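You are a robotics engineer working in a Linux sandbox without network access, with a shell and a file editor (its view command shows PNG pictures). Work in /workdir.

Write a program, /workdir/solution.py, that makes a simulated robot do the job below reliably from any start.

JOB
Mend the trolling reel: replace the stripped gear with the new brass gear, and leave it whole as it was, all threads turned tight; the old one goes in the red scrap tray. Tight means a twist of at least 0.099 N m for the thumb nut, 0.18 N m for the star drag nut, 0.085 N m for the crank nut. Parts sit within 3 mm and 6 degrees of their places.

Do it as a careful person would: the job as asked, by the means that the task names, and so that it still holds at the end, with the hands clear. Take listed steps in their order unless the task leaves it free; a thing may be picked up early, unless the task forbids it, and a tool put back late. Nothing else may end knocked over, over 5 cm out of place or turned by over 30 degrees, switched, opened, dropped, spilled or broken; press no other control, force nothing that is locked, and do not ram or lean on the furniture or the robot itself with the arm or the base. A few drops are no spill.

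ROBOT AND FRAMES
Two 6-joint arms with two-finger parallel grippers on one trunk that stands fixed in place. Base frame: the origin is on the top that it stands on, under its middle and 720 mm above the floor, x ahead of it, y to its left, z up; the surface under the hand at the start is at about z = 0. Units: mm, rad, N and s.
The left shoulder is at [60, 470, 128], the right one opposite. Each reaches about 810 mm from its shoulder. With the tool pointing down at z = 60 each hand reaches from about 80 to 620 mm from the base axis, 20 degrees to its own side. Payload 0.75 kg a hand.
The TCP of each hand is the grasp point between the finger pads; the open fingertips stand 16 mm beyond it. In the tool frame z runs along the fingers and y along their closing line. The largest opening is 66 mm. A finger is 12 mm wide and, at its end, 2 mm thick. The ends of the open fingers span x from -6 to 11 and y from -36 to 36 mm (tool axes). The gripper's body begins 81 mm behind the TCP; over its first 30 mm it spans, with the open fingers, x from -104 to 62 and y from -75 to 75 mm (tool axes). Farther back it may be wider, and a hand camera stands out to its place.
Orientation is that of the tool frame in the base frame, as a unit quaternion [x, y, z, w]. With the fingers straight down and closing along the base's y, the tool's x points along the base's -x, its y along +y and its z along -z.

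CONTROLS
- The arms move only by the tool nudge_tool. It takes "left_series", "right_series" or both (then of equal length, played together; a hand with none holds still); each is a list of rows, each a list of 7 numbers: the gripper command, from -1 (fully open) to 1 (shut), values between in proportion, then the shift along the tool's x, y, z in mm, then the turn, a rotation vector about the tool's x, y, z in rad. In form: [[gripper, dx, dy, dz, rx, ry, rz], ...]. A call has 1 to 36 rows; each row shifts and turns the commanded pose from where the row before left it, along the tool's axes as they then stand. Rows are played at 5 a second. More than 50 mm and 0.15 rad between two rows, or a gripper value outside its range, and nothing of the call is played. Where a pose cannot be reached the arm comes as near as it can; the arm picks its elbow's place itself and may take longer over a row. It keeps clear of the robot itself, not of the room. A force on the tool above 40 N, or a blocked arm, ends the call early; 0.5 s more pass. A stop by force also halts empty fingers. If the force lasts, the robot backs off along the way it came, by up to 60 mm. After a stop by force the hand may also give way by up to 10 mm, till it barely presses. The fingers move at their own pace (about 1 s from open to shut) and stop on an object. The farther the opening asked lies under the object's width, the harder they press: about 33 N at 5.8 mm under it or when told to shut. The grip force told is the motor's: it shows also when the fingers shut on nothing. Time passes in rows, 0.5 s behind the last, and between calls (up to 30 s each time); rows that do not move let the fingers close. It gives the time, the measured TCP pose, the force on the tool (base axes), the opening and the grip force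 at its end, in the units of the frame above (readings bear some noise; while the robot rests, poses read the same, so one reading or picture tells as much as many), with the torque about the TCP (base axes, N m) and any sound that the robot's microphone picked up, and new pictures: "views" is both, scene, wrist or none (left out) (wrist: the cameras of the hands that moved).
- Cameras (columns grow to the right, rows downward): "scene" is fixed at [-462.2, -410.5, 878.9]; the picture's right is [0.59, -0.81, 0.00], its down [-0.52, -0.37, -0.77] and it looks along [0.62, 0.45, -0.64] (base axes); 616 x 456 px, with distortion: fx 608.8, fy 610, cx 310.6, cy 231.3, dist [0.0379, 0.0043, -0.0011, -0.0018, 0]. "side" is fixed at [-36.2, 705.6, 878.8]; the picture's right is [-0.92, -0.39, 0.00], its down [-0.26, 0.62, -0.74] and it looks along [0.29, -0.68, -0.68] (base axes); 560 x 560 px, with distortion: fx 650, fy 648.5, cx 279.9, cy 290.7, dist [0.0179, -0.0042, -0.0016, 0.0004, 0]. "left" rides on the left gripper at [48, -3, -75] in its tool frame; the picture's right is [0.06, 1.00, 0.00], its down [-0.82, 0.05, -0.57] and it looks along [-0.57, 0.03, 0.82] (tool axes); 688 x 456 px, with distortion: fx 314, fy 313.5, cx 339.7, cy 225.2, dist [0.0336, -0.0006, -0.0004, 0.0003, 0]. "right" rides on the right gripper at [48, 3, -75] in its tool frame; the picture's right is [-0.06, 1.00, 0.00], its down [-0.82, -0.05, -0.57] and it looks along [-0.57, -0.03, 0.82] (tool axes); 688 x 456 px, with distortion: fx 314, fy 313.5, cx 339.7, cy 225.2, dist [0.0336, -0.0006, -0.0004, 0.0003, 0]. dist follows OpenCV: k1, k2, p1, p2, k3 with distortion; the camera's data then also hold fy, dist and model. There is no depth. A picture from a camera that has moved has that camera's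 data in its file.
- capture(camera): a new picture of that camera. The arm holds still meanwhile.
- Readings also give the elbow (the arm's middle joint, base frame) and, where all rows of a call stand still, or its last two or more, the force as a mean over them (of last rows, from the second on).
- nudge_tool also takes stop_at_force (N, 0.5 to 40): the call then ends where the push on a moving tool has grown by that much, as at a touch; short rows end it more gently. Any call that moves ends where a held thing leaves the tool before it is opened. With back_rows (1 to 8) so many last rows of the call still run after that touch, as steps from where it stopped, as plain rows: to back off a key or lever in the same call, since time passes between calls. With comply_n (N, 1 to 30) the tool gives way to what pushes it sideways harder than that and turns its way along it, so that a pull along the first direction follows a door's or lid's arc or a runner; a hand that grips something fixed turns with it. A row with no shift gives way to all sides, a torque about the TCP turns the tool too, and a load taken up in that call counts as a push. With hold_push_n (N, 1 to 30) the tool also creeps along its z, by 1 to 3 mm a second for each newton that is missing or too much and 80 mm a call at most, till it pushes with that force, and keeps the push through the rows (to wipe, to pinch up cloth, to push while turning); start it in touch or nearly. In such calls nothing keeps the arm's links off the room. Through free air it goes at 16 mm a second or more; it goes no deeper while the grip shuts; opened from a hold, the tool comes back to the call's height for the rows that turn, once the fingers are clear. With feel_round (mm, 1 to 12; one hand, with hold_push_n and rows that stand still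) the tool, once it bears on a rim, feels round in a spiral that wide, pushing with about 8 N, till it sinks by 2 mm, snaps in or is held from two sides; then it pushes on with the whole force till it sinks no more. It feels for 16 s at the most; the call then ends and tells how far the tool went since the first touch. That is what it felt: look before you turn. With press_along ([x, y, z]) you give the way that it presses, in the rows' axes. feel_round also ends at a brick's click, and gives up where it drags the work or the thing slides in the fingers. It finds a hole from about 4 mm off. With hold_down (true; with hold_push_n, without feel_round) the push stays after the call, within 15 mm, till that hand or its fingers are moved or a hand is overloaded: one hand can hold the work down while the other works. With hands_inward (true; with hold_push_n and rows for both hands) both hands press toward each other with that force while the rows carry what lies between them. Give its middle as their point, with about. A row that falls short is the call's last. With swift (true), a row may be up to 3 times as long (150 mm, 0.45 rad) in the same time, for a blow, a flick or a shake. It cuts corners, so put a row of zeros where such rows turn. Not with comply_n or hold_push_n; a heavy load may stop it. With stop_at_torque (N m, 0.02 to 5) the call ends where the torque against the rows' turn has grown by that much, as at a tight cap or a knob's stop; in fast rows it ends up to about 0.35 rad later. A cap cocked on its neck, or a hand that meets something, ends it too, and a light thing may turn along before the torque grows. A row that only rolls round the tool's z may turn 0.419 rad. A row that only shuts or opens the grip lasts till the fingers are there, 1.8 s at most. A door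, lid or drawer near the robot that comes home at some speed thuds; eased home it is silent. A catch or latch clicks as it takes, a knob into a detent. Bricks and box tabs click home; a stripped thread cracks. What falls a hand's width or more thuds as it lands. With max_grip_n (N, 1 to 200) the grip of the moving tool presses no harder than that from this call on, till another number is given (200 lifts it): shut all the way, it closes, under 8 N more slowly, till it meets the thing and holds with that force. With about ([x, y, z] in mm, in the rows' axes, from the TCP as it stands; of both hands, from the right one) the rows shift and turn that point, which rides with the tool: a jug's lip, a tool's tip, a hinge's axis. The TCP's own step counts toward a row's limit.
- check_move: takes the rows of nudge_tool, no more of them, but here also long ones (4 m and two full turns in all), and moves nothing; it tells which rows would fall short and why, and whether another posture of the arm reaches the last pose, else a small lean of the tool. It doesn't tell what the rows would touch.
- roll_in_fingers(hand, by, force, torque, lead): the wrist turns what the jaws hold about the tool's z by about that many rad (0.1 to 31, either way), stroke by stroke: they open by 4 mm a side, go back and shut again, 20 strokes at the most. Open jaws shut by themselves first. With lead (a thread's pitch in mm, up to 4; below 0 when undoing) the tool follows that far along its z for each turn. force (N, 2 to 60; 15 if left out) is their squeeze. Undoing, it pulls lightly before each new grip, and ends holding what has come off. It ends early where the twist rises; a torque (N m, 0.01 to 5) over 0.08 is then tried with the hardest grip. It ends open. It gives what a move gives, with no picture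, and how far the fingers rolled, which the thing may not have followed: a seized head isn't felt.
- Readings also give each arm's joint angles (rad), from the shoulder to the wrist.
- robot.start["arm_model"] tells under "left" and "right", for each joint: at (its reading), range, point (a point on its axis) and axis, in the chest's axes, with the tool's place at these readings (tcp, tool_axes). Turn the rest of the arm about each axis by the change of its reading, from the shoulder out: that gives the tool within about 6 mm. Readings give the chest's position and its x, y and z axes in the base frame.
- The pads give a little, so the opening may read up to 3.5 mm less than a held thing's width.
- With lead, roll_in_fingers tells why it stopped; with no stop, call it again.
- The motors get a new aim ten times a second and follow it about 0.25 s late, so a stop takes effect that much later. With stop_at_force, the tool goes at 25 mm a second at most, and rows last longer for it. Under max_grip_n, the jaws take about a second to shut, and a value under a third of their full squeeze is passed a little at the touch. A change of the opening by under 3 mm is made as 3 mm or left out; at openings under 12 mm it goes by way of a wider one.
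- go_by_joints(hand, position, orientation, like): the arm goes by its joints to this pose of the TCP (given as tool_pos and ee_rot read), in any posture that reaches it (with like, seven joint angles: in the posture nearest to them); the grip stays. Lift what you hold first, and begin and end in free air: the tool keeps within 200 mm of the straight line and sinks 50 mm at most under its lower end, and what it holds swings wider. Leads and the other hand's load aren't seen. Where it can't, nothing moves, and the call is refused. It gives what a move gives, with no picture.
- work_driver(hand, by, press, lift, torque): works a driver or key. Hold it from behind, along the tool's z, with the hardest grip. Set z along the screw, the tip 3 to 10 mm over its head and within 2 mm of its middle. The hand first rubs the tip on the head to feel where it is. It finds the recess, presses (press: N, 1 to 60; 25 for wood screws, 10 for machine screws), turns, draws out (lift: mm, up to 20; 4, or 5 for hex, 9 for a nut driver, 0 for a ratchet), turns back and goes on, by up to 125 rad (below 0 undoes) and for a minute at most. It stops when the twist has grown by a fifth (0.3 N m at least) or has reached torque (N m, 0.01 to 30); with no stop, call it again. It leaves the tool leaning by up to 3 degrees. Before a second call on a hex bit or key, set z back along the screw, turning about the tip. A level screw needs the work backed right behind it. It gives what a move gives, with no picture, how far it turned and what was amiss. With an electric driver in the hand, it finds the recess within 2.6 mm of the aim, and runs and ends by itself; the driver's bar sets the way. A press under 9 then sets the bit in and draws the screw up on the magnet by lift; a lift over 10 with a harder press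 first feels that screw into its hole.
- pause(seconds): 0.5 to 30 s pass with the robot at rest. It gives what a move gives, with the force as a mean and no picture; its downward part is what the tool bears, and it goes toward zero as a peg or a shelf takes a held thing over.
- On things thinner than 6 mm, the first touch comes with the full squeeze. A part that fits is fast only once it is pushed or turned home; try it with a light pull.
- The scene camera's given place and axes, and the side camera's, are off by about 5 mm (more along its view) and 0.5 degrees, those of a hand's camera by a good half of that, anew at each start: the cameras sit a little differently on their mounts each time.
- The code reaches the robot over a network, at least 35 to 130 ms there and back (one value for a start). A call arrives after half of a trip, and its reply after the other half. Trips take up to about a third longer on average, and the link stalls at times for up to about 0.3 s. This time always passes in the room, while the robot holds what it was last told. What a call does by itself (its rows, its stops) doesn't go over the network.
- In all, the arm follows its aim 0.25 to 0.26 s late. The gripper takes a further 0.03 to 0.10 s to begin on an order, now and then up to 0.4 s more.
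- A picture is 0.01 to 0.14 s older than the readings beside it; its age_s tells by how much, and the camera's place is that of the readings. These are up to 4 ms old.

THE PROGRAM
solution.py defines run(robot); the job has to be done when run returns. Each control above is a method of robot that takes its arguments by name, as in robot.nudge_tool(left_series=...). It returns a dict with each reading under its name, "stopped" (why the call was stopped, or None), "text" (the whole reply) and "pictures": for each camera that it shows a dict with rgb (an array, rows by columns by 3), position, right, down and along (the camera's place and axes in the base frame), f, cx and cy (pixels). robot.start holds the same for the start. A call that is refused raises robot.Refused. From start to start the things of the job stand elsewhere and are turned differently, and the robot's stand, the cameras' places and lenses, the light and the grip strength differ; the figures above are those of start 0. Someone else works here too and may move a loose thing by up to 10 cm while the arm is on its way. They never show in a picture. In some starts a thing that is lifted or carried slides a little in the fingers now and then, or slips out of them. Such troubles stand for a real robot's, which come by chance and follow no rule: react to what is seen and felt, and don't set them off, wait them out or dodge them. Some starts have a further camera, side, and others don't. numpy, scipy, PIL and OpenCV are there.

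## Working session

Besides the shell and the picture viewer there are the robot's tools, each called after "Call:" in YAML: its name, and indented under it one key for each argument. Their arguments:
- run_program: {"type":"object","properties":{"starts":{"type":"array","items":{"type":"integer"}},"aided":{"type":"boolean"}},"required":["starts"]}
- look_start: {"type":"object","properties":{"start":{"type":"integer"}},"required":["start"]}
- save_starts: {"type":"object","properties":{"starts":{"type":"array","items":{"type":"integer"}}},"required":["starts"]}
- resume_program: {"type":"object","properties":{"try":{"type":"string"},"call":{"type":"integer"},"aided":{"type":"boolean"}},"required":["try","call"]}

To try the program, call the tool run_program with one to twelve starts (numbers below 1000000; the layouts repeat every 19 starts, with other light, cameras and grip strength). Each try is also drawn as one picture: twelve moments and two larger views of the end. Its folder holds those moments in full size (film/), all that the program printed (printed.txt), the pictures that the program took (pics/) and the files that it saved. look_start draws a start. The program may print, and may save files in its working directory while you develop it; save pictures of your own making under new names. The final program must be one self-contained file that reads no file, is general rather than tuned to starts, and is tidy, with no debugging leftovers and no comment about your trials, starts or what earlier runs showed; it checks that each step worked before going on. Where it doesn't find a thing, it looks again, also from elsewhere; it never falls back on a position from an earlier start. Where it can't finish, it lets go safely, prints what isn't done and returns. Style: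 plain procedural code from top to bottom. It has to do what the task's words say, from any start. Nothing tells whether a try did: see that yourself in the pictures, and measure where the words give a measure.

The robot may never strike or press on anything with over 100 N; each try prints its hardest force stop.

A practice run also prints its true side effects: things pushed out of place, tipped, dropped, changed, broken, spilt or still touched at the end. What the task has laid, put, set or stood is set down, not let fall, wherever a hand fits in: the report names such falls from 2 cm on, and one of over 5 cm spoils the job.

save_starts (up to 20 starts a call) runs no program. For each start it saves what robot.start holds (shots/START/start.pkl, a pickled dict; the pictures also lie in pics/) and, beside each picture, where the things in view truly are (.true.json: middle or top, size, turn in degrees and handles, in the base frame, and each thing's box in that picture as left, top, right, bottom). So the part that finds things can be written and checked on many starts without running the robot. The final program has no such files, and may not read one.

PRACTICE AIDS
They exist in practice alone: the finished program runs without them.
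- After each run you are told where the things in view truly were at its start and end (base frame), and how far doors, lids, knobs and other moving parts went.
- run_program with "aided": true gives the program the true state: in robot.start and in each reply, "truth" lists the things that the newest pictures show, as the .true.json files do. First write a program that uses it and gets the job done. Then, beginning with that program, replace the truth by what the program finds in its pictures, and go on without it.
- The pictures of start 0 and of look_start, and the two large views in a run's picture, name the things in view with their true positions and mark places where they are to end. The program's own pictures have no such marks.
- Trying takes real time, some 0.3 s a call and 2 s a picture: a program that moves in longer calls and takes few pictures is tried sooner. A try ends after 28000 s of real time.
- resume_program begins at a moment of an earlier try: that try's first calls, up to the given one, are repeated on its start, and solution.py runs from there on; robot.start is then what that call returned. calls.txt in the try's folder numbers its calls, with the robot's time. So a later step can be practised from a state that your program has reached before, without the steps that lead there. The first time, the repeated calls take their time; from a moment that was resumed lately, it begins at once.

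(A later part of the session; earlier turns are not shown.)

```bash
cd /workdir && ls dev runs | head -100 && wc -l dev/p[0-9]*.py
```

```text
dev:
ba.py
base0.py
dv.py
e1.py
e10.py
e11.py
e12.py
e13.py
e14.py
e15.py
e16.py
e17.py
e2.py
e3.py
e4.py
e5.py
e6.py
e7.py
e8.py
e9.py
ed.py
m0.py
m1.py
m2.py
m3.py
m4.py
mk.sh
mont.py
old
p10_geometry.py
p20_solids.py
p25_colours.py
p27_shapes.py
p30_vision.py
p32_search.py
p34_fingers.py
p40_arm.py
p42_motion.py
p44_look.py
p50_parts.py
p52_watch.py
p54_plan.py
p60_bench.py
p62_reel.py
p70_survey.py
p80_job.py
plot.py
stats.py
t3.py
t_col.py
t_gear.py
t_loc.py
t_loc2.py
undef.py
vo.py
vv.py
x_common.py
x_model.py

runs:
002_start0
003_start0
003_start11
003_start14
004_start0
004_start14
005_start0
006_start0
007_start0
008_start0
009_start0
010_start0
011_start0
012_start0
013_start0
014_start0
015_start0
016_start0
017_start0
018_start0
019_start0
020_start9
021_start0
022_start0
023_start0
024_start0
025_start0
026_start0
027_start0
027_start4
027_start9
   54 dev/p10_geometry.py
   23 dev/p20_solids.py
   13 dev/p25_colours.py
   33 dev/p27_shapes.py
  232 dev/p30_vision.py
   58 dev/p32_search.py
   44 dev/p34_fingers.py
   46 dev/p40_arm.py
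  259 dev/p42_motion.py
   41 dev/p44_look.py
   25 dev/p50_parts.py
   82 dev/p52_watch.py
   73 dev/p54_plan.py
   81 dev/p60_bench.py
  188 dev/p62_reel.py
  132 dev/p70_survey.py
  108 dev/p80_job.py
 1492 total
```

```bash
cd /workdir && cat dev/p50_parts.py dev/p52_watch.py dev/p54_plan.py
```

```text
def make_part(name, shape, seat, clear, grip, width, opening, period, **more):
    """seat: its place and yaw on the reel. clear: the height of the tip of its pin. grip: the fingertips' height on
    it, the tool's yaw, and how far its axis lies toward the camera. period: the turn by which it looks the same."""
    return {"name": name, "shape": shape, "seat": frame(seat[:3], seat[3]), "clear": clear, "width": width,
            "opening": opening, "grip": tips_at((0, 0, grip[0]), grip[1]) @ frame((-grip[2], 0, 0)), "period": period,
            "round": period < 10, "seat_period": period, "gate": clear, "pitch": 0, "place": "reel", "pose": None, **more}


def make_parts():
    """The parts in the order of taking them off, and the tray. gate: the height at which the pin begins to guide a
    part closely. A nut has a pitch, the height at which its thread takes, and the twist (N m) to tighten it to."""
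    return [make_part("crank nut", CRANK_NUT, (0, 0, 145, 0), 154, (5, 0, 0), 16.6, 28, 5,
                      pitch=1.0, thread=151.3, twist=0.15),
            make_part("crank", CRANK, (0, 0, 137, 0), 154, (1, 90, 3), 18.7, 34, 180, gate=144),
            make_part("star drag nut", STAR, (0, 0, 116, 90), 154, (8.5, 0, 0), 50.7, 64, 72,
                      pitch=1.0, thread=123.3, twist=0.25, gate=144),
            *[make_part("thumb nut", THUMB_NUT, (28, 31 * y, 104, 0), 113, (6.5, 0, 0), 14.6, 25, 5,
                        pitch=0.8, thread=109.0, twist=0.16) for y in SIDES],
            make_part("side cover", COVER, (0, 0, 84, 0), 154, (22.5, 90, 3), 29.1, 44, 360, gate=114),
            make_part("old gear", gear_shape("brown"), (0, 0, 84, 0), 154, (4, 0, 2), 29.4, 44, 5, seat_period=180),
            make_part("new gear", gear_shape("gold"), (0, 0, 84, 0), 154, (4, 0, 2), 29.4, 44, 5,
                      seat_period=180, gate=144, place="lost"),
            make_part("scrap tray", TRAY, (0, 0, 0, 0), 0, (0, 0, 0), 0, 0, 180, place="lost")]


# ---------------------------------------------------------------------------------------------
# Keeping track. The job's record holds the arms, the poses of the reel and the leaflet, and the
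# parts. A part's place is the reel, the bench, the tray, a hand (left or right), or lost.
# ---------------------------------------------------------------------------------------------


def solids_of(job, places, without=None):
    return [piece for part in job["parts"] if part["place"] in places and part is not without
            for piece in placed(part["shape"], part["pose"])]


def scenery(job, without=None):
    return placed(REEL, job["reel"]) + solids_of(job, ("reel", "bench", "tray"), without)


def look(arm, job, without=None):
    """A new view from a hand, calibrated on the reel and the parts on it but for one that is being worked on."""
    view, load = hand_view(arm), arm["load"]
    others = solids_of(job, ("bench", "tray"))
    if load:
        others += placed(load["shape"], tool_pose(arm) @ load["held"])
    elif without and without["place"] == "reel":
        others += placed(without["shape"], without["pose"])
    landmarks = placed(REEL, job["reel"]) + solids_of(job, ("reel",), without)
    view["calibrated"] = calibrate(arm, view, landmarks, others, frame(carry(job["reel"], (20, 0, 110))))
    return view


def fit_part(view, job, part, pose, shift, turn):
    """Refine a guess at a part's pose, which is good to a shift and a turn in the axes of the tool that grips it.
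    Returns the share of its edges that the view has, and the pose."""
    sigma = spread(shift, (0.2, 0.2, 0.01) if part["round"] else turn)
    fit = fit_solids(view, placed(part["shape"], pose), scenery(job, part), pose @ part["grip"] @ FINGERTIPS, sigma)
    return fit["share"] * min(1.0, fit["matched"] / 20), fit["motion"] @ pose


def yaws_of(part, within):
    """The yaws to try for a part that may have turned by so much."""
    half = 0 if part["round"] else min(within, part["period"] / 2)
    return yaw_of(part["pose"]) + np.arange(-(half // 6), half // 6 + 1) * 6.0


def sight(view, job, part, middle, reach, within):
    """Look for an upright part within reach of a point. If it shows, its pose is noted."""
    step = max(1.0, length(view["pose"][:3, 3] - middle) / 150)
    known = [other["pose"][:2, 3] for other in job["parts"][:-1] if other is not part and other["place"] == "bench"]
    best, found = 0.35, None
    for match, guess in locate([view], part["shape"], middle, reach, yaws_of(part, within), step, 4):
        if match > 0.25 and all(length(guess[:2, 3] - place) > 12 for place in known):
            share, pose = fit_part(view, job, part, guess, (3, 3, 0.1), (0.2, 0.2, 6))
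            if share > best:
                best, found = share, frame(pose[:3, 3], yaw_of(pose))
    if found is not None:
        part["pose"] = found
    return found is not None


def on_axis(job, part, height, yaw):
    """A part's pose on its pin."""
    return frame((*(job["reel"] @ part["seat"])[:2, 3], height), yaw)


def sight_on_pin(view, job, part, heights):
    """Look for a part at these heights on its pin. If it shows, its pose is noted."""
    match, guess = max((locate([view], part["shape"], on_axis(job, part, height, 0)[:3, 3], 0, yaws_of(part, 36), 1.0)[0]
                        for height in heights), key=lambda option: option[0])
    share, pose = fit_part(view, job, part, guess, (0.3, 0.3, 2), (0.3, 0.3, 6))
    if match > 0.15 and share > 0.4:
        part["pose"] = on_axis(job, part, pose[2, 3], yaw_of(pose))
    return match > 0.15 and share > 0.4


def inspect_held(arm, job, part):
    """Measure how a part lies in the fingers. False if it doesn't show near where they gripped it."""
    view = look(arm, job)
    share, pose = fit_part(view, job, part, tool_pose(arm) @ part["gripped"],
                           (2, 0.5, 0.1 if part["round"] else 1.5), (0.5, 1.5, 3))
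    if share > 0.3:
        part["held"] = inverse(tool_pose(arm)) @ pose
    return share > 0.3


# ---------------------------------------------------------------------------------------------
# Finding room for the hand and for the parts.
# ---------------------------------------------------------------------------------------------


def obstacles(job, without=None):
    return rim_points(scenery(job, without) + POST + placed(LEAFLET, job["leaflet"]))


def clearance(tool, opening, points):
    """How far sideways the hand stays from those points that are high enough to meet it."""
    x, y, z = carry(inverse(tool), points).T
    boxes = ((-17, 14, opening / 2 + 11, 24), (-35, 22, opening / 2 + 25, -1), (0, 72, 24, -57), (-104, 62, 75, -73))
    return min(np.maximum(np.maximum(back - x, x - front), abs(y) - side)[z < bottom].min(initial=100.0)
               for back, front, side, bottom in boxes)


def turned(pose, period):
    """The poses in which a part looks the same, the least turned first."""
    return [pose @ frame(yaw=yaw) for yaw in sorted(wrap(np.arange(0, 360, period)), key=abs)]


def facing(arm, poses, grip, wanted):
    """That one of a part's poses for which the wrist's roll is nearest to a wanted one, and within its range."""
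    rolls = np.array([roll_for(arm, pose @ grip) for pose in poses])
    return poses[np.argmin(abs(rolls - wanted) + 10 * (abs(rolls) > ROLL_LIMIT + 0.03))]


def reaches(arm, place):
    """Whether a hand that points down can work at a place, with room to rise from it."""
    return ceiling(arm, place) > (100 if place[2] < 50 else TRAVEL_HEIGHT - 10)


def roomiest(arm, part, poses, points):
    """Those of a part's poses on the bench that the hand can take, each with its merit, the best first."""
    tools = [pose @ part["grip"] for pose in poses]
    merits = [min(22.0, clearance(tool, part["opening"], points)) - 2 * abs(roll_for(arm, tool)) for tool in tools]
    return sorted([(merit, pose) for merit, pose, tool in zip(merits, poses, tools)
                   if abs(roll_for(arm, tool)) < ROLL_LIMIT], key=lambda option: -option[0])


def bare_bench(views, pose, radius):
    """Whether the bench is seen bare, in one view or another, all round a place."""
    grid = pixel_grid((-radius, -radius), (radius + 1,) * 2, radius / 4)
    spots = carry(pose, np.dstack([grid, np.zeros(grid.shape[:2])]))
    looks = [look_up(view, pixels_of(view, carry(inverse(view["pose"]), spots))) for view in views]
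    return np.max([likeness(view, rgb, "bench") * seen > 0.4 for view, (rgb, seen) in zip(views, looks)], 0).mean() > 0.94


def free_spot(arm, job, part, shared=False):
    """A pose on the bench for a part, near the reel, with room for the hand. The patch that both arms reach is
    kept for parts that they are to share."""
    points, rim, options = obstacles(job, part), rim_points(part["shape"]), []
    low, high = rim[:, :2].min(0), rim[:, :2].max(0)
    for spot in pixel_grid((0, -420), (331, 421), 15).reshape(-1, 2):
        from_reel = length(spot - job["reel"][:2, 3])
        both = all(reaches(other, (*spot, 0)) for other in job["arms"].values())
        if (from_reel > 300 or shared > both or not reaches(arm, (*spot, 0))
                or length(spot - arm["chain"]["points"][0, :2]) < 175):
            continue
        near = points[np.hypot(*(points[:, :2] - spot).T) < 170]
        for merit, pose in roomiest(arm, part, turned(frame((*spot, 0)), 30), near)[:3]:
            local = carry(inverse(pose), near)[:, :2]
            room = np.maximum(low - local, local - high).max(1).min(initial=100.0)
            if room > 12 and merit > 0:
                options.append((merit + 0.7 * min(room, 35) - 0.04 * from_reel - 10 * both, pose))
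    for _, pose in sorted(options, key=lambda option: -option[0]):
        if (bare_bench(job["views"], pose @ frame((*(low + high) / 2, 0)), (high - low).min() / 2 + 12)
                and in_reach(arm, pose @ part["grip"])):
            return pose
    raise RuntimeError(f"there is no room on the bench for the {part['name']}")
```

```bash
cd /workdir && cat dev/p60_bench.py dev/p62_reel.py
```

```text
# ---------------------------------------------------------------------------------------------
# Taking parts from the bench and setting them down.
# ---------------------------------------------------------------------------------------------


def over(part, tool, gap):
    """A gripping pose, raised till the fingertips are a gap above the part."""
    return raised(tool, rim_points(part["shape"])[:, 2].max() - (part["grip"] @ FINGERTIPS)[2, 3] + gap)


def close_on(arm, part, force):
    set_grip(arm, 0, force)
    if abs(arm["width"] - part["width"]) > 2.5:
        raise RuntimeError(f"the fingers did not close on the {part['name']}")


def take_hold(arm, part):
    """Note that the fingers have a part; it is midway between them."""
    part["gripped"] = inverse(tool_pose(arm)) @ part["pose"]
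    part["gripped"][1, 3] = 0
    part["place"], part["held"], arm["load"] = arm["hand"], part["gripped"], part


def pose_held(arm):
    return tool_pose(arm) @ arm["load"]["held"]


def let_go(arm, part, place):
    ease(arm)
    part["pose"] = frame(pose_held(arm)[:3, 3], yaw_of(pose_held(arm)))
    part["place"], arm["load"] = place, None
    set_grip(arm, part["opening"])


def best_grip(arm, job, part, pose):
    """Of the poses in which a part looks like a given one, that for which the hand has the most room."""
    options = roomiest(arm, part, turned(pose, max(10, part["period"])), obstacles(job, part))
    options.sort(key=lambda option: 0.04 * abs(wrap(yaw_of(option[1]) - yaw_of(pose))) - option[0])
    for _, option in options:
        if in_reach(arm, option @ part["grip"]):
            return option
    raise RuntimeError(f"the {arm['hand']} hand has no room for the {part['name']}")


def confirm(arm, job, part, reach):
    """Measure anew a part that stands under the hand."""
    if not sight(look(arm, job), job, part, part["pose"][:3, 3], reach, 18):
        part["place"] = "lost"
        raise RuntimeError(f"the {part['name']} does not stand where it should")


def pick_up(arm, job, part):
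    part["pose"] = best_grip(arm, job, part, part["pose"])
    set_grip(arm, min(FULL_OPENING, part["opening"] + 16))
    travel(arm, over(part, part["pose"] @ part["grip"], 45))
    confirm(arm, job, part, 15)
    settle(arm, over(part, part["pose"] @ part["grip"], 8), 1.0, 2.0)
    confirm(arm, job, part, 8)
    set_grip(arm, part["opening"])
    settle(arm, raised(part["pose"] @ part["grip"], max(0.0, 3 - (part["grip"] @ FINGERTIPS)[2, 3])), 0.6)
    close_on(arm, part, 40)
    take_hold(arm, part)
    move(arm, raised(tool_pose(arm), 25), 8)


def set_down(arm, job, part, pose, place):
    """Stand the held part at a pose, feeling for what it stands on."""
    travel(arm, raised(pose @ inverse(part["held"]), 45))
    inspect_held(arm, job, part)
    goal = pose @ inverse(part["held"])
    settle(arm, raised(goal, 8), 1.5)
    for depth in (2.5, 5.5, 8.5):
        move(arm, raised(goal, -depth), 2.5, free=False)
        if tips_of(arm)[2] > (goal @ FINGERTIPS)[2, 3] - depth + 1.5:
            break
    let_go(arm, part, place)
    part["pose"][2, 3] = np.clip(part["pose"][2, 3], pose[2, 3] - 1, pose[2, 3] + 1)
    move(arm, over(part, tool_pose(arm), 20), 6)
    confirm(arm, job, part, 15)


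# ---------------------------------------------------------------------------------------------
# Taking parts off the reel and putting them back.
# ---------------------------------------------------------------------------------------------

# Aims to try, one after the other, for a part that doesn't go on its pin: along the tool's x and y, and in yaw.
NUDGES = ((0, 0, 0), (1.2, 0, 2), (-1.2, 0, -2), (0, 1, -3), (0, -1, 3))


def seat_height(part):
    return part["seat"][2, 3]


def grip_for(arm, part, wanted_roll):
    """The gripping pose for a part on the reel that is nearest to a wanted roll of the wrist."""
    part["pose"] = facing(arm, turned(part["pose"], part["seat_period"]), part["grip"], wanted_roll)
    return part["pose"] @ part["grip"]


def aim_at(arm, job, part, wanted_roll):
    """grip_for, after a new look."""
    view = look(arm, job, part)
    if not part["round"]:
        sight_on_pin(view, job, part, [part["pose"][2, 3]])
    return grip_for(arm, part, wanted_roll)


def come_to(arm, job, part, wanted_roll):
    """Bring the open fingers from wherever they are round a part on the reel."""
    set_grip(arm, part["opening"])
    travel(arm, at_travel_height(grip_for(arm, part, wanted_roll)))
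    settle(arm, over(part, aim_at(arm, job, part, wanted_roll), 6), 1.0, 2.0)
    settle(arm, aim_at(arm, job, part, wanted_roll), 0.7)
    settle(arm, aim_at(arm, job, part, wanted_roll), 0.5)


def stroke(arm, part, angle, pace=0.4, **options):
    """Turn a gripped nut with the wrist. False if the turn was stopped."""
    before = arm["joints"][5]
    done = roll(arm, angle, pace, **options)
    turn = arm["joints"][5] - before
    part["pose"] = raised(part["pose"] @ frame(yaw=-np.degrees(turn)), -part["pitch"] * turn / (2 * np.pi))
    part["pose"][2, 3] = np.clip(part["pose"][2, 3], seat_height(part), part["thread"])
    return done


def comes_away(arm):
    """Pull lightly on what the fingers hold."""
    free = swing(arm, 9, 2) > 5
    ease(arm)
    return free


def shift_grip(arm, job, part, wanted_roll):
    """Open the fingers round a nut and roll them back for another stroke."""
    set_grip(arm, part["opening"])
    roll(arm, roll_for(arm, grip_for(arm, part, wanted_roll)) - arm["joints"][5])
    settle(arm, grip_for(arm, part, wanted_roll) if part["round"] else aim_at(arm, job, part, wanted_roll), 0.7, 1.5)


def unscrew(arm, job, part):
    for count in range(14):
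        close_on(arm, part, 20 if count else 40)
        if stroke(arm, part, -ROLL_LIMIT - arm["joints"][5]):
            take_hold(arm, part)
            if comes_away(arm):
                return
        part["place"], arm["load"] = "reel", None
        shift_grip(arm, job, part, ROLL_LIMIT)
    raise RuntimeError(f"the {part['name']} does not come off")


def draw_off(arm, job, part):
    """Lift the held part along its pin till it is clear of it."""
    for _ in range(12):
        pose = pose_held(arm)
        if pose[2, 3] > part["clear"] + 4:
            return
        aim = on_axis(job, part, min(pose[2, 3] + 20, part["clear"] + 10), yaw_of(pose))
        move(arm, aim @ inverse(part["held"]), 4, free=False)
    raise RuntimeError(f"the {part['name']} sticks on its pin")


def take_off(arm, job, part):
    come_to(arm, job, part, ROLL_LIMIT if part["pitch"] else 0.0)
    if part["pitch"]:
        unscrew(arm, job, part)
    else:
        close_on(arm, part, 40)
        take_hold(arm, part)
    draw_off(arm, job, part)


def line_up(arm, job, part, pose):
    """Hold a part 3 mm over a pose on its pin, so that the shoulder alone can lower it there."""
    for _ in range(4):
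        settle(arm, swung_up(arm, pose @ inverse(part["held"]), 3), 0.35, 0.8)
        if not inspect_held(arm, job, part):
            raise RuntimeError(f"the {part['name']} has shifted in the fingers")
        if miss(arm, swung_up(arm, pose @ inverse(part["held"]), 3))[0] < 0.6:
            return


def slide_down(arm, job, part, yaw, height):
    """Lower a part along its pin to a height; where it hangs up, shake it. False if it stays up."""
    hung = 0
    while pose_held(arm)[2, 3] > height + 1.2 and hung < 3:
        before = pose_held(arm)[2, 3]
        aim = max(before - 10, height - 3)
        move(arm, on_axis(job, part, aim, yaw) @ inverse(part["held"]), 2.5, free=False)
        if pose_held(arm)[2, 3] > max(aim + 4, height + 1.2):
            swing(arm, -5)
            shake(arm, arm["command"], 2.0)
            ease(arm)
        hung = hung + 1 if pose_held(arm)[2, 3] > before - 2 else 0
    return pose_held(arm)[2, 3] < height + 4


def start_thread(arm, job, part):
    """Give a nut on its pin a first turn. True if it then holds against a pull."""
    part["pose"] = on_axis(job, part, part["thread"], yaw_of(pose_held(arm)))
    stroke(arm, part, ROLL_LIMIT - arm["joints"][5], 0.2)
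    return not comes_away(arm)


def put_on(arm, job, part):
    """Bring the held part down its pin: a nut till its thread has taken, another to its seat. Ends open."""
    seat = facing(arm, turned(job["reel"] @ part["seat"], part["seat_period"]), inverse(part["held"]),
                  -ROLL_LIMIT if part["pitch"] else 0.0)
    yaw, guided = yaw_of(seat), part["gate"] < part["clear"]
    travel(arm, at_travel_height(seat @ inverse(part["held"])))
    inspect_held(arm, job, part)
    if guided:
        line_up(arm, job, part, on_axis(job, part, part["clear"], yaw))
        slide_down(arm, job, part, yaw, part["gate"] + 6)
    for x, y, turn in NUDGES:
        shift = frame(tool_pose(arm)[:3, :2] @ (x, y))
        line_up(arm, job, part, shift @ on_axis(job, part, part["gate"], yaw + turn))
        swing(arm, -9)
        down = not guided or slide_down(arm, job, part, yaw + turn, part.get("thread", seat_height(part)))
        if down and (not part["pitch"] or start_thread(arm, job, part)):
            let_go(arm, part, "reel")
            part["pose"] = on_axis(job, part, part.get("thread", seat_height(part)) - part["pitch"], yaw_of(part["pose"]))
            return
        swing(arm, 5)
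    raise RuntimeError(f"the {part['name']} does not go on")


def tighten(arm, job, part):
    """Turn a nut in small steps with the hardest grip, taken anew now and then. True once it has its twist."""
    for count in range(7):
        shift_grip(arm, job, part, min(arm["joints"][5], ROLL_LIMIT - 1.1))
        close_on(arm, part, 200)
        twists = []
        for _ in range(12):
            stroke(arm, part, 0.025)
            twists.append(twist_read(arm) - arm["friction"])
            if len(twists) >= 4 and np.mean(twists[-4:]) > part["twist"]:
                ease(arm)
                return True
        if count and np.mean(twists) < 0.04:
            break
    return False


def screw_down(arm, job, part):
    """Run a nut that the fingers are round down its thread, slowly near its seat, and tighten it."""
    for _ in range(16):
        shift_grip(arm, job, part, -ROLL_LIMIT)
        close_on(arm, part, 25)
        pace = 0.1 if part["pose"][2, 3] < seat_height(part) + 2.3 * part["pitch"] else 0.3
        if not stroke(arm, part, ROLL_LIMIT - arm["joints"][5], pace, stop_at_torque=0.1) and tighten(arm, job, part):
            set_grip(arm, part["opening"])
            return
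    raise RuntimeError(f"the {part['name']} does not come tight")


def check_seated(arm, job, part):
    """Rise from a part on the reel and see that it sits in its place."""
    move(arm, over(part, tool_pose(arm), 6), 6)
    seat = job["reel"] @ part["seat"]
    if not sight_on_pin(look(arm, job, part), job, part, seat[2, 3] + np.arange(0, 12, 2)):
        part["place"] = "lost"
        raise RuntimeError(f"the {part['name']} does not show on the reel")
    if part["pose"][2, 3] > seat[2, 3] + 2.5:
        raise RuntimeError(f"the {part['name']} is not down on its seat")
    part["pose"] = on_axis(job, part, seat[2, 3], yaw_of(part["pose"]))
```

```bash
cd /workdir && cat dev/p70_survey.py dev/p80_job.py
```

```text
# ---------------------------------------------------------------------------------------------
# Getting to know the scene and the arms.
# ---------------------------------------------------------------------------------------------


def side_of(arm):
    return 1 if arm["hand"] == "left" else -1


def withdraw(arm):
    """Take a hand up and out to its own side."""
    here = tool_pose(arm)
    move(arm, raised(here, max(0.0, 340 - here[2, 3])))
    move(arm, tips_at((270, 440 * side_of(arm), 325), 0))


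def lookout(arm, job, offset, height, yaw):
    """A pose over a place beside the reel; the offset's y and the yaw are mirrored to the arm's own side."""
    place = job["reel"][:2, 3] + (offset[0], offset[1] * side_of(arm))
    return tips_at((*place, height), -yaw * side_of(arm))


def whole_reel(job):
    """The reel with the parts that are on it, in its own frame."""
    return REEL + [piece for part in job["parts"] if part["place"] == "reel"
                   for piece in placed(part["shape"], part["seat"])]


def find_reel(job):
    match, job["reel"] = locate(job["views"], whole_reel(job), (150, 0, 0), (200, 350), np.arange(-180, 180, 15), 4)[0]
    if match < 0.22:
        raise RuntimeError("the reel is not in sight")
    for part in job["parts"]:
        part["pose"] = job["reel"] @ part["seat"]


def get_bearings(arm, job):
    """Find a hand's camera on its mount, and calibrate the arm on the reel. Returns the views taken."""
    set_grip(arm, FULL_OPENING)
    for offset, yaw in (((60, 150), 60), ((20, 200), 90), ((100, 220), 30)):
        move(arm, lookout(arm, job, offset, 290, yaw))
        play(arm, [arm["command"]], views="wrist")
        picture = arm["reply"]["pictures"][arm["hand"]]
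        arm["bench"] = make_view(picture)["bench"]
        arm["mount"] = find_mount(picture, forward(arm["chain"], arm["joints"])[0], arm["width"])
        if arm["mount"] is not None:
            break
    else:
        raise RuntimeError(f"the {arm['hand']} camera does not show the fingers")
    views, pivot = [], frame(carry(job["reel"], (20, 0, 60)))
    for offset, height, yaw in (((30, 130), 220, 80), ((0, 200), 230, 120), ((110, 190), 220, 150), ((70, 120), 200, 20)):
        if not in_reach(arm, lookout(arm, job, offset, height, yaw)):
            continue
        move(arm, lookout(arm, job, offset, height, yaw))
        for _ in range(0 if views else 2):
            view = hand_view(arm)
            yaws = yaw_of(job["reel"]) + np.arange(-15, 16, 5)
            seen = locate([view], whole_reel(job), job["reel"][:3, 3], 70, yaws, 2.5)[0][1]
            correct(arm, view, pivot, seen @ inverse(job["reel"]), np.diag(spread((3, 3, 12), (4, 4, 2)) ** 2))
        view = look(arm, job)
        views += [view] * view["calibrated"]
    if len(views) < 2:
        raise RuntimeError(f"the {arm['hand']} camera does not show the reel")
    return views


def switch_to(job, hand):
    """Make one hand the working one, with the other out of its way. Returns its arm."""
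    arm = job["arms"][hand]
    if job["arm"] is not arm:
        withdraw(job["arm"])
        job["arm"] = arm
    if not arm.get("knows_reel"):
        job["views"] += get_bearings(arm, job)
        arm["knows_reel"] = True
    return arm


def watch_posts(arm, job, place):
    """Poses from which a hand's camera sees the bench, each with the point that it looks at; first those on a place."""
    points, shoulder, posts = obstacles(job), arm["chain"]["points"][0, :2], []
    for middle in [place[:2], *pixel_grid((50, -390), (291, 391), 120).reshape(-1, 2)]:
        for turn in (0, 70, -70):
            yaw = np.degrees(np.arctan2(*(middle - shoulder)[::-1])) + turn
            pose = tips_at(carry(frame((*middle, 0), yaw), (-75, 0, TRAVEL_HEIGHT - 16)), yaw)
            if (reaches(arm, pose[:3, 3]) and length(pose[:2, 3] - shoulder) > 160
                    and clearance(pose, FULL_OPENING, points) > 15):
                posts.append((length(middle - place[:2]) + abs(turn), pose, np.r_[middle, 0]))
    return [post[1:] for post in sorted(posts, key=lambda post: post[0])]


def search(job, part):
    """Look for a lost thing: on its pin if it was last near that, then on the bench, from more and more sides."""
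    arm, last, seat = job["arm"], part["pose"][:3, 3].copy(), job["reel"] @ part["seat"]
    if not arm["load"]:
        set_grip(arm, FULL_OPENING)
    if length(last[:2] - seat[:2, 3]) < 40 and last[2] > 60:
        travel(arm, at_travel_height(facing(arm, turned(seat, 90), part["grip"], 0.0) @ part["grip"]))
        if sight_on_pin(look(arm, job), job, part, np.arange(seat[2, 3], part["clear"] + 2, 2)):
            part["place"] = "reel"
            return
    for pose, middle in watch_posts(arm, job, last)[:16]:
        if in_reach(arm, pose):
            travel(arm, pose)
            if sight(look(arm, job), job, part, middle, 200, 180):
                part["place"] = "bench"
                return
    raise RuntimeError(f"the {part['name']} is nowhere to be seen")


def survey(job):
    """Find the reel, the leaflet, the tray and the new gear, and get to know the right arm."""
    pictures = job["arm"]["robot"].start["pictures"]
    job["views"] = [make_view(pictures[name]) for name in ("scene", "side") if name in pictures]
    fixed = len(job["views"])
    find_reel(job)
    arm = switch_to(job, "right")
    arm["friction"] = wrist_friction(arm)
    foot = LEAFLET[:2] + [block(23, 230, -1, 0, "bench", "", (3, 0))]
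    job["leaflet"] = locate(job["views"], foot, (330, -100, 0), (200, 250), np.arange(-40, 41, 2.5), 5)[0][1]
    gear, tray = job["parts"][-2:]
    tray["pose"] = locate(job["views"], TRAY, (150, 0, 0), (200, 400), np.arange(0, 180, 10), 4)[0][1]
    gear["pose"] = locate(job["views"], gear["shape"], (150, 0, 0), (200, 400), [0], 3)[0][1]
    for part in (tray, gear):
        if any(sight(view, job, part, np.array([150, 0, 0]), (200, 400), 90) for view in job["views"][:fixed - 1:-1]):
            part["place"] = "bench"
        elif part is tray and not reaches(arm, tray["pose"][:3, 3]):
            part["place"] = "bench"
        else:
            search(job, part)


# ---------------------------------------------------------------------------------------------
# The steps of the job. Each starts from wherever its part is, so it can be tried again.
# ---------------------------------------------------------------------------------------------


def fetch(job, part, hand):
    """Get a part into a hand; what that hand doesn't reach, the other one first puts where both do."""
    if not reaches(job["arms"][hand], part["pose"][:3, 3]):
        other = switch_to(job, "left" if hand == "right" else "right")
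        spot = free_spot(other, job, part, shared=True)
        (take_off if part["place"] == "reel" else pick_up)(other, job, part)
        set_down(other, job, part, spot, "bench")
    arm = switch_to(job, hand)
    (take_off if part["place"] == "reel" else pick_up)(arm, job, part)
    return arm


def park(job, part):
    if part["place"] == "reel":
        spot = free_spot(job["arms"]["right"], job, part)
        set_down(fetch(job, part, "right"), job, part, spot, "bench")


def in_tray(job, part):
    x, y, _ = carry(inverse(job["parts"][-1]["pose"]), part["pose"][:3, 3])
    return abs(x) < 42 and abs(y) < 29


def scrap(job, part):
    tray = job["parts"][-1]
    if part["place"] == "bench" and in_tray(job, part):
        return
    arm = fetch(job, part, "right" if reaches(job["arms"]["right"], tray["pose"][:3, 3]) else "left")
    search(job, tray)
    pose = best_grip(arm, job, part, raised(tray["pose"], TRAY_FLOOR))
    travel(arm, raised(pose @ inverse(part["held"]), 90))
    confirm(arm, job, tray, 15)
    set_down(arm, job, part, frame((*tray["pose"][:2, 3], TRAY_FLOOR), yaw_of(pose)), "tray")


def refit(job, part):
    arm = job["arms"]["right"]
    on_thread = part["place"] == "reel" and part["pitch"] and part["pose"][2, 3] < part["thread"] + 1
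    if on_thread:
        come_to(switch_to(job, "right"), job, part, -ROLL_LIMIT)
    else:
        put_on(fetch(job, part, "right"), job, part)
    if part["pitch"]:
        screw_down(arm, job, part)
    check_seated(arm, job, part)


def free_hand(job):
    """Empty the working hand without letting anything fall, and raise it."""
    arm = job["arm"]
    part = arm["load"]
    ease(arm)
    if part:
        pose = pose_held(arm)
        on_pin = length(pose[:2, 3] - (job["reel"] @ part["seat"])[:2, 3]) < 12 and pose[2, 3] < part["clear"] + 4
        if on_pin and not comes_away(arm):
            let_go(arm, part, "lost")
        else:
            if on_pin:
                draw_off(arm, job, part)
            set_down(arm, job, part, free_spot(arm, job, part), "bench")
    set_grip(arm, min(FULL_OPENING, max(arm["width"] + 10, 25)))
    move(arm, at_travel_height(tool_pose(arm)), 10)


def persist(job, step, part):
    """Do a step. After a trouble, free the hand, find the part anew and try again."""
    for attempt in range(8):
        try:
            if attempt:
                free_hand(job)
            if part["place"] not in ("reel", "bench"):
                search(job, part)
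            step(job, part)
            return
        except RuntimeError as trouble:
            print(f"Trouble: {trouble}.")
            if job["arm"]["load"] is None and part["place"] != "lost":
                if part["place"] in job["arms"]:
                    part["pose"] = tool_pose(job["arm"]) @ part["held"]
                part["place"] = "lost"
    raise RuntimeError(f"giving up on the {part['name']}")


def run(robot):
    arms = {hand: make_arm(robot, hand) for hand in ("left", "right")}
    job = {"arms": arms, "arm": arms["left"], "parts": make_parts()}
    *covering, old_gear, new_gear, _ = job["parts"]
    steps = ([(park, part) for part in covering] + [(scrap, old_gear)]
             + [(refit, part) for part in [new_gear, *covering[::-1]]])
    try:
        survey(job)
        while steps:
            persist(job, *steps[0])
            steps.pop(0)
        print("The reel is mended, and the old gear is in the scrap tray.")
    except (RuntimeError, robot.Refused) as trouble:
        print(f"Stopped: {trouble}. Not done: " + ", ".join(f"{step.__name__} {part['name']}" for step, part in steps))
    try:
        free_hand(job)
        withdraw(job["arm"])
    except (RuntimeError, robot.Refused) as trouble:
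        print(f"The hand is not clear: {trouble}.")
```

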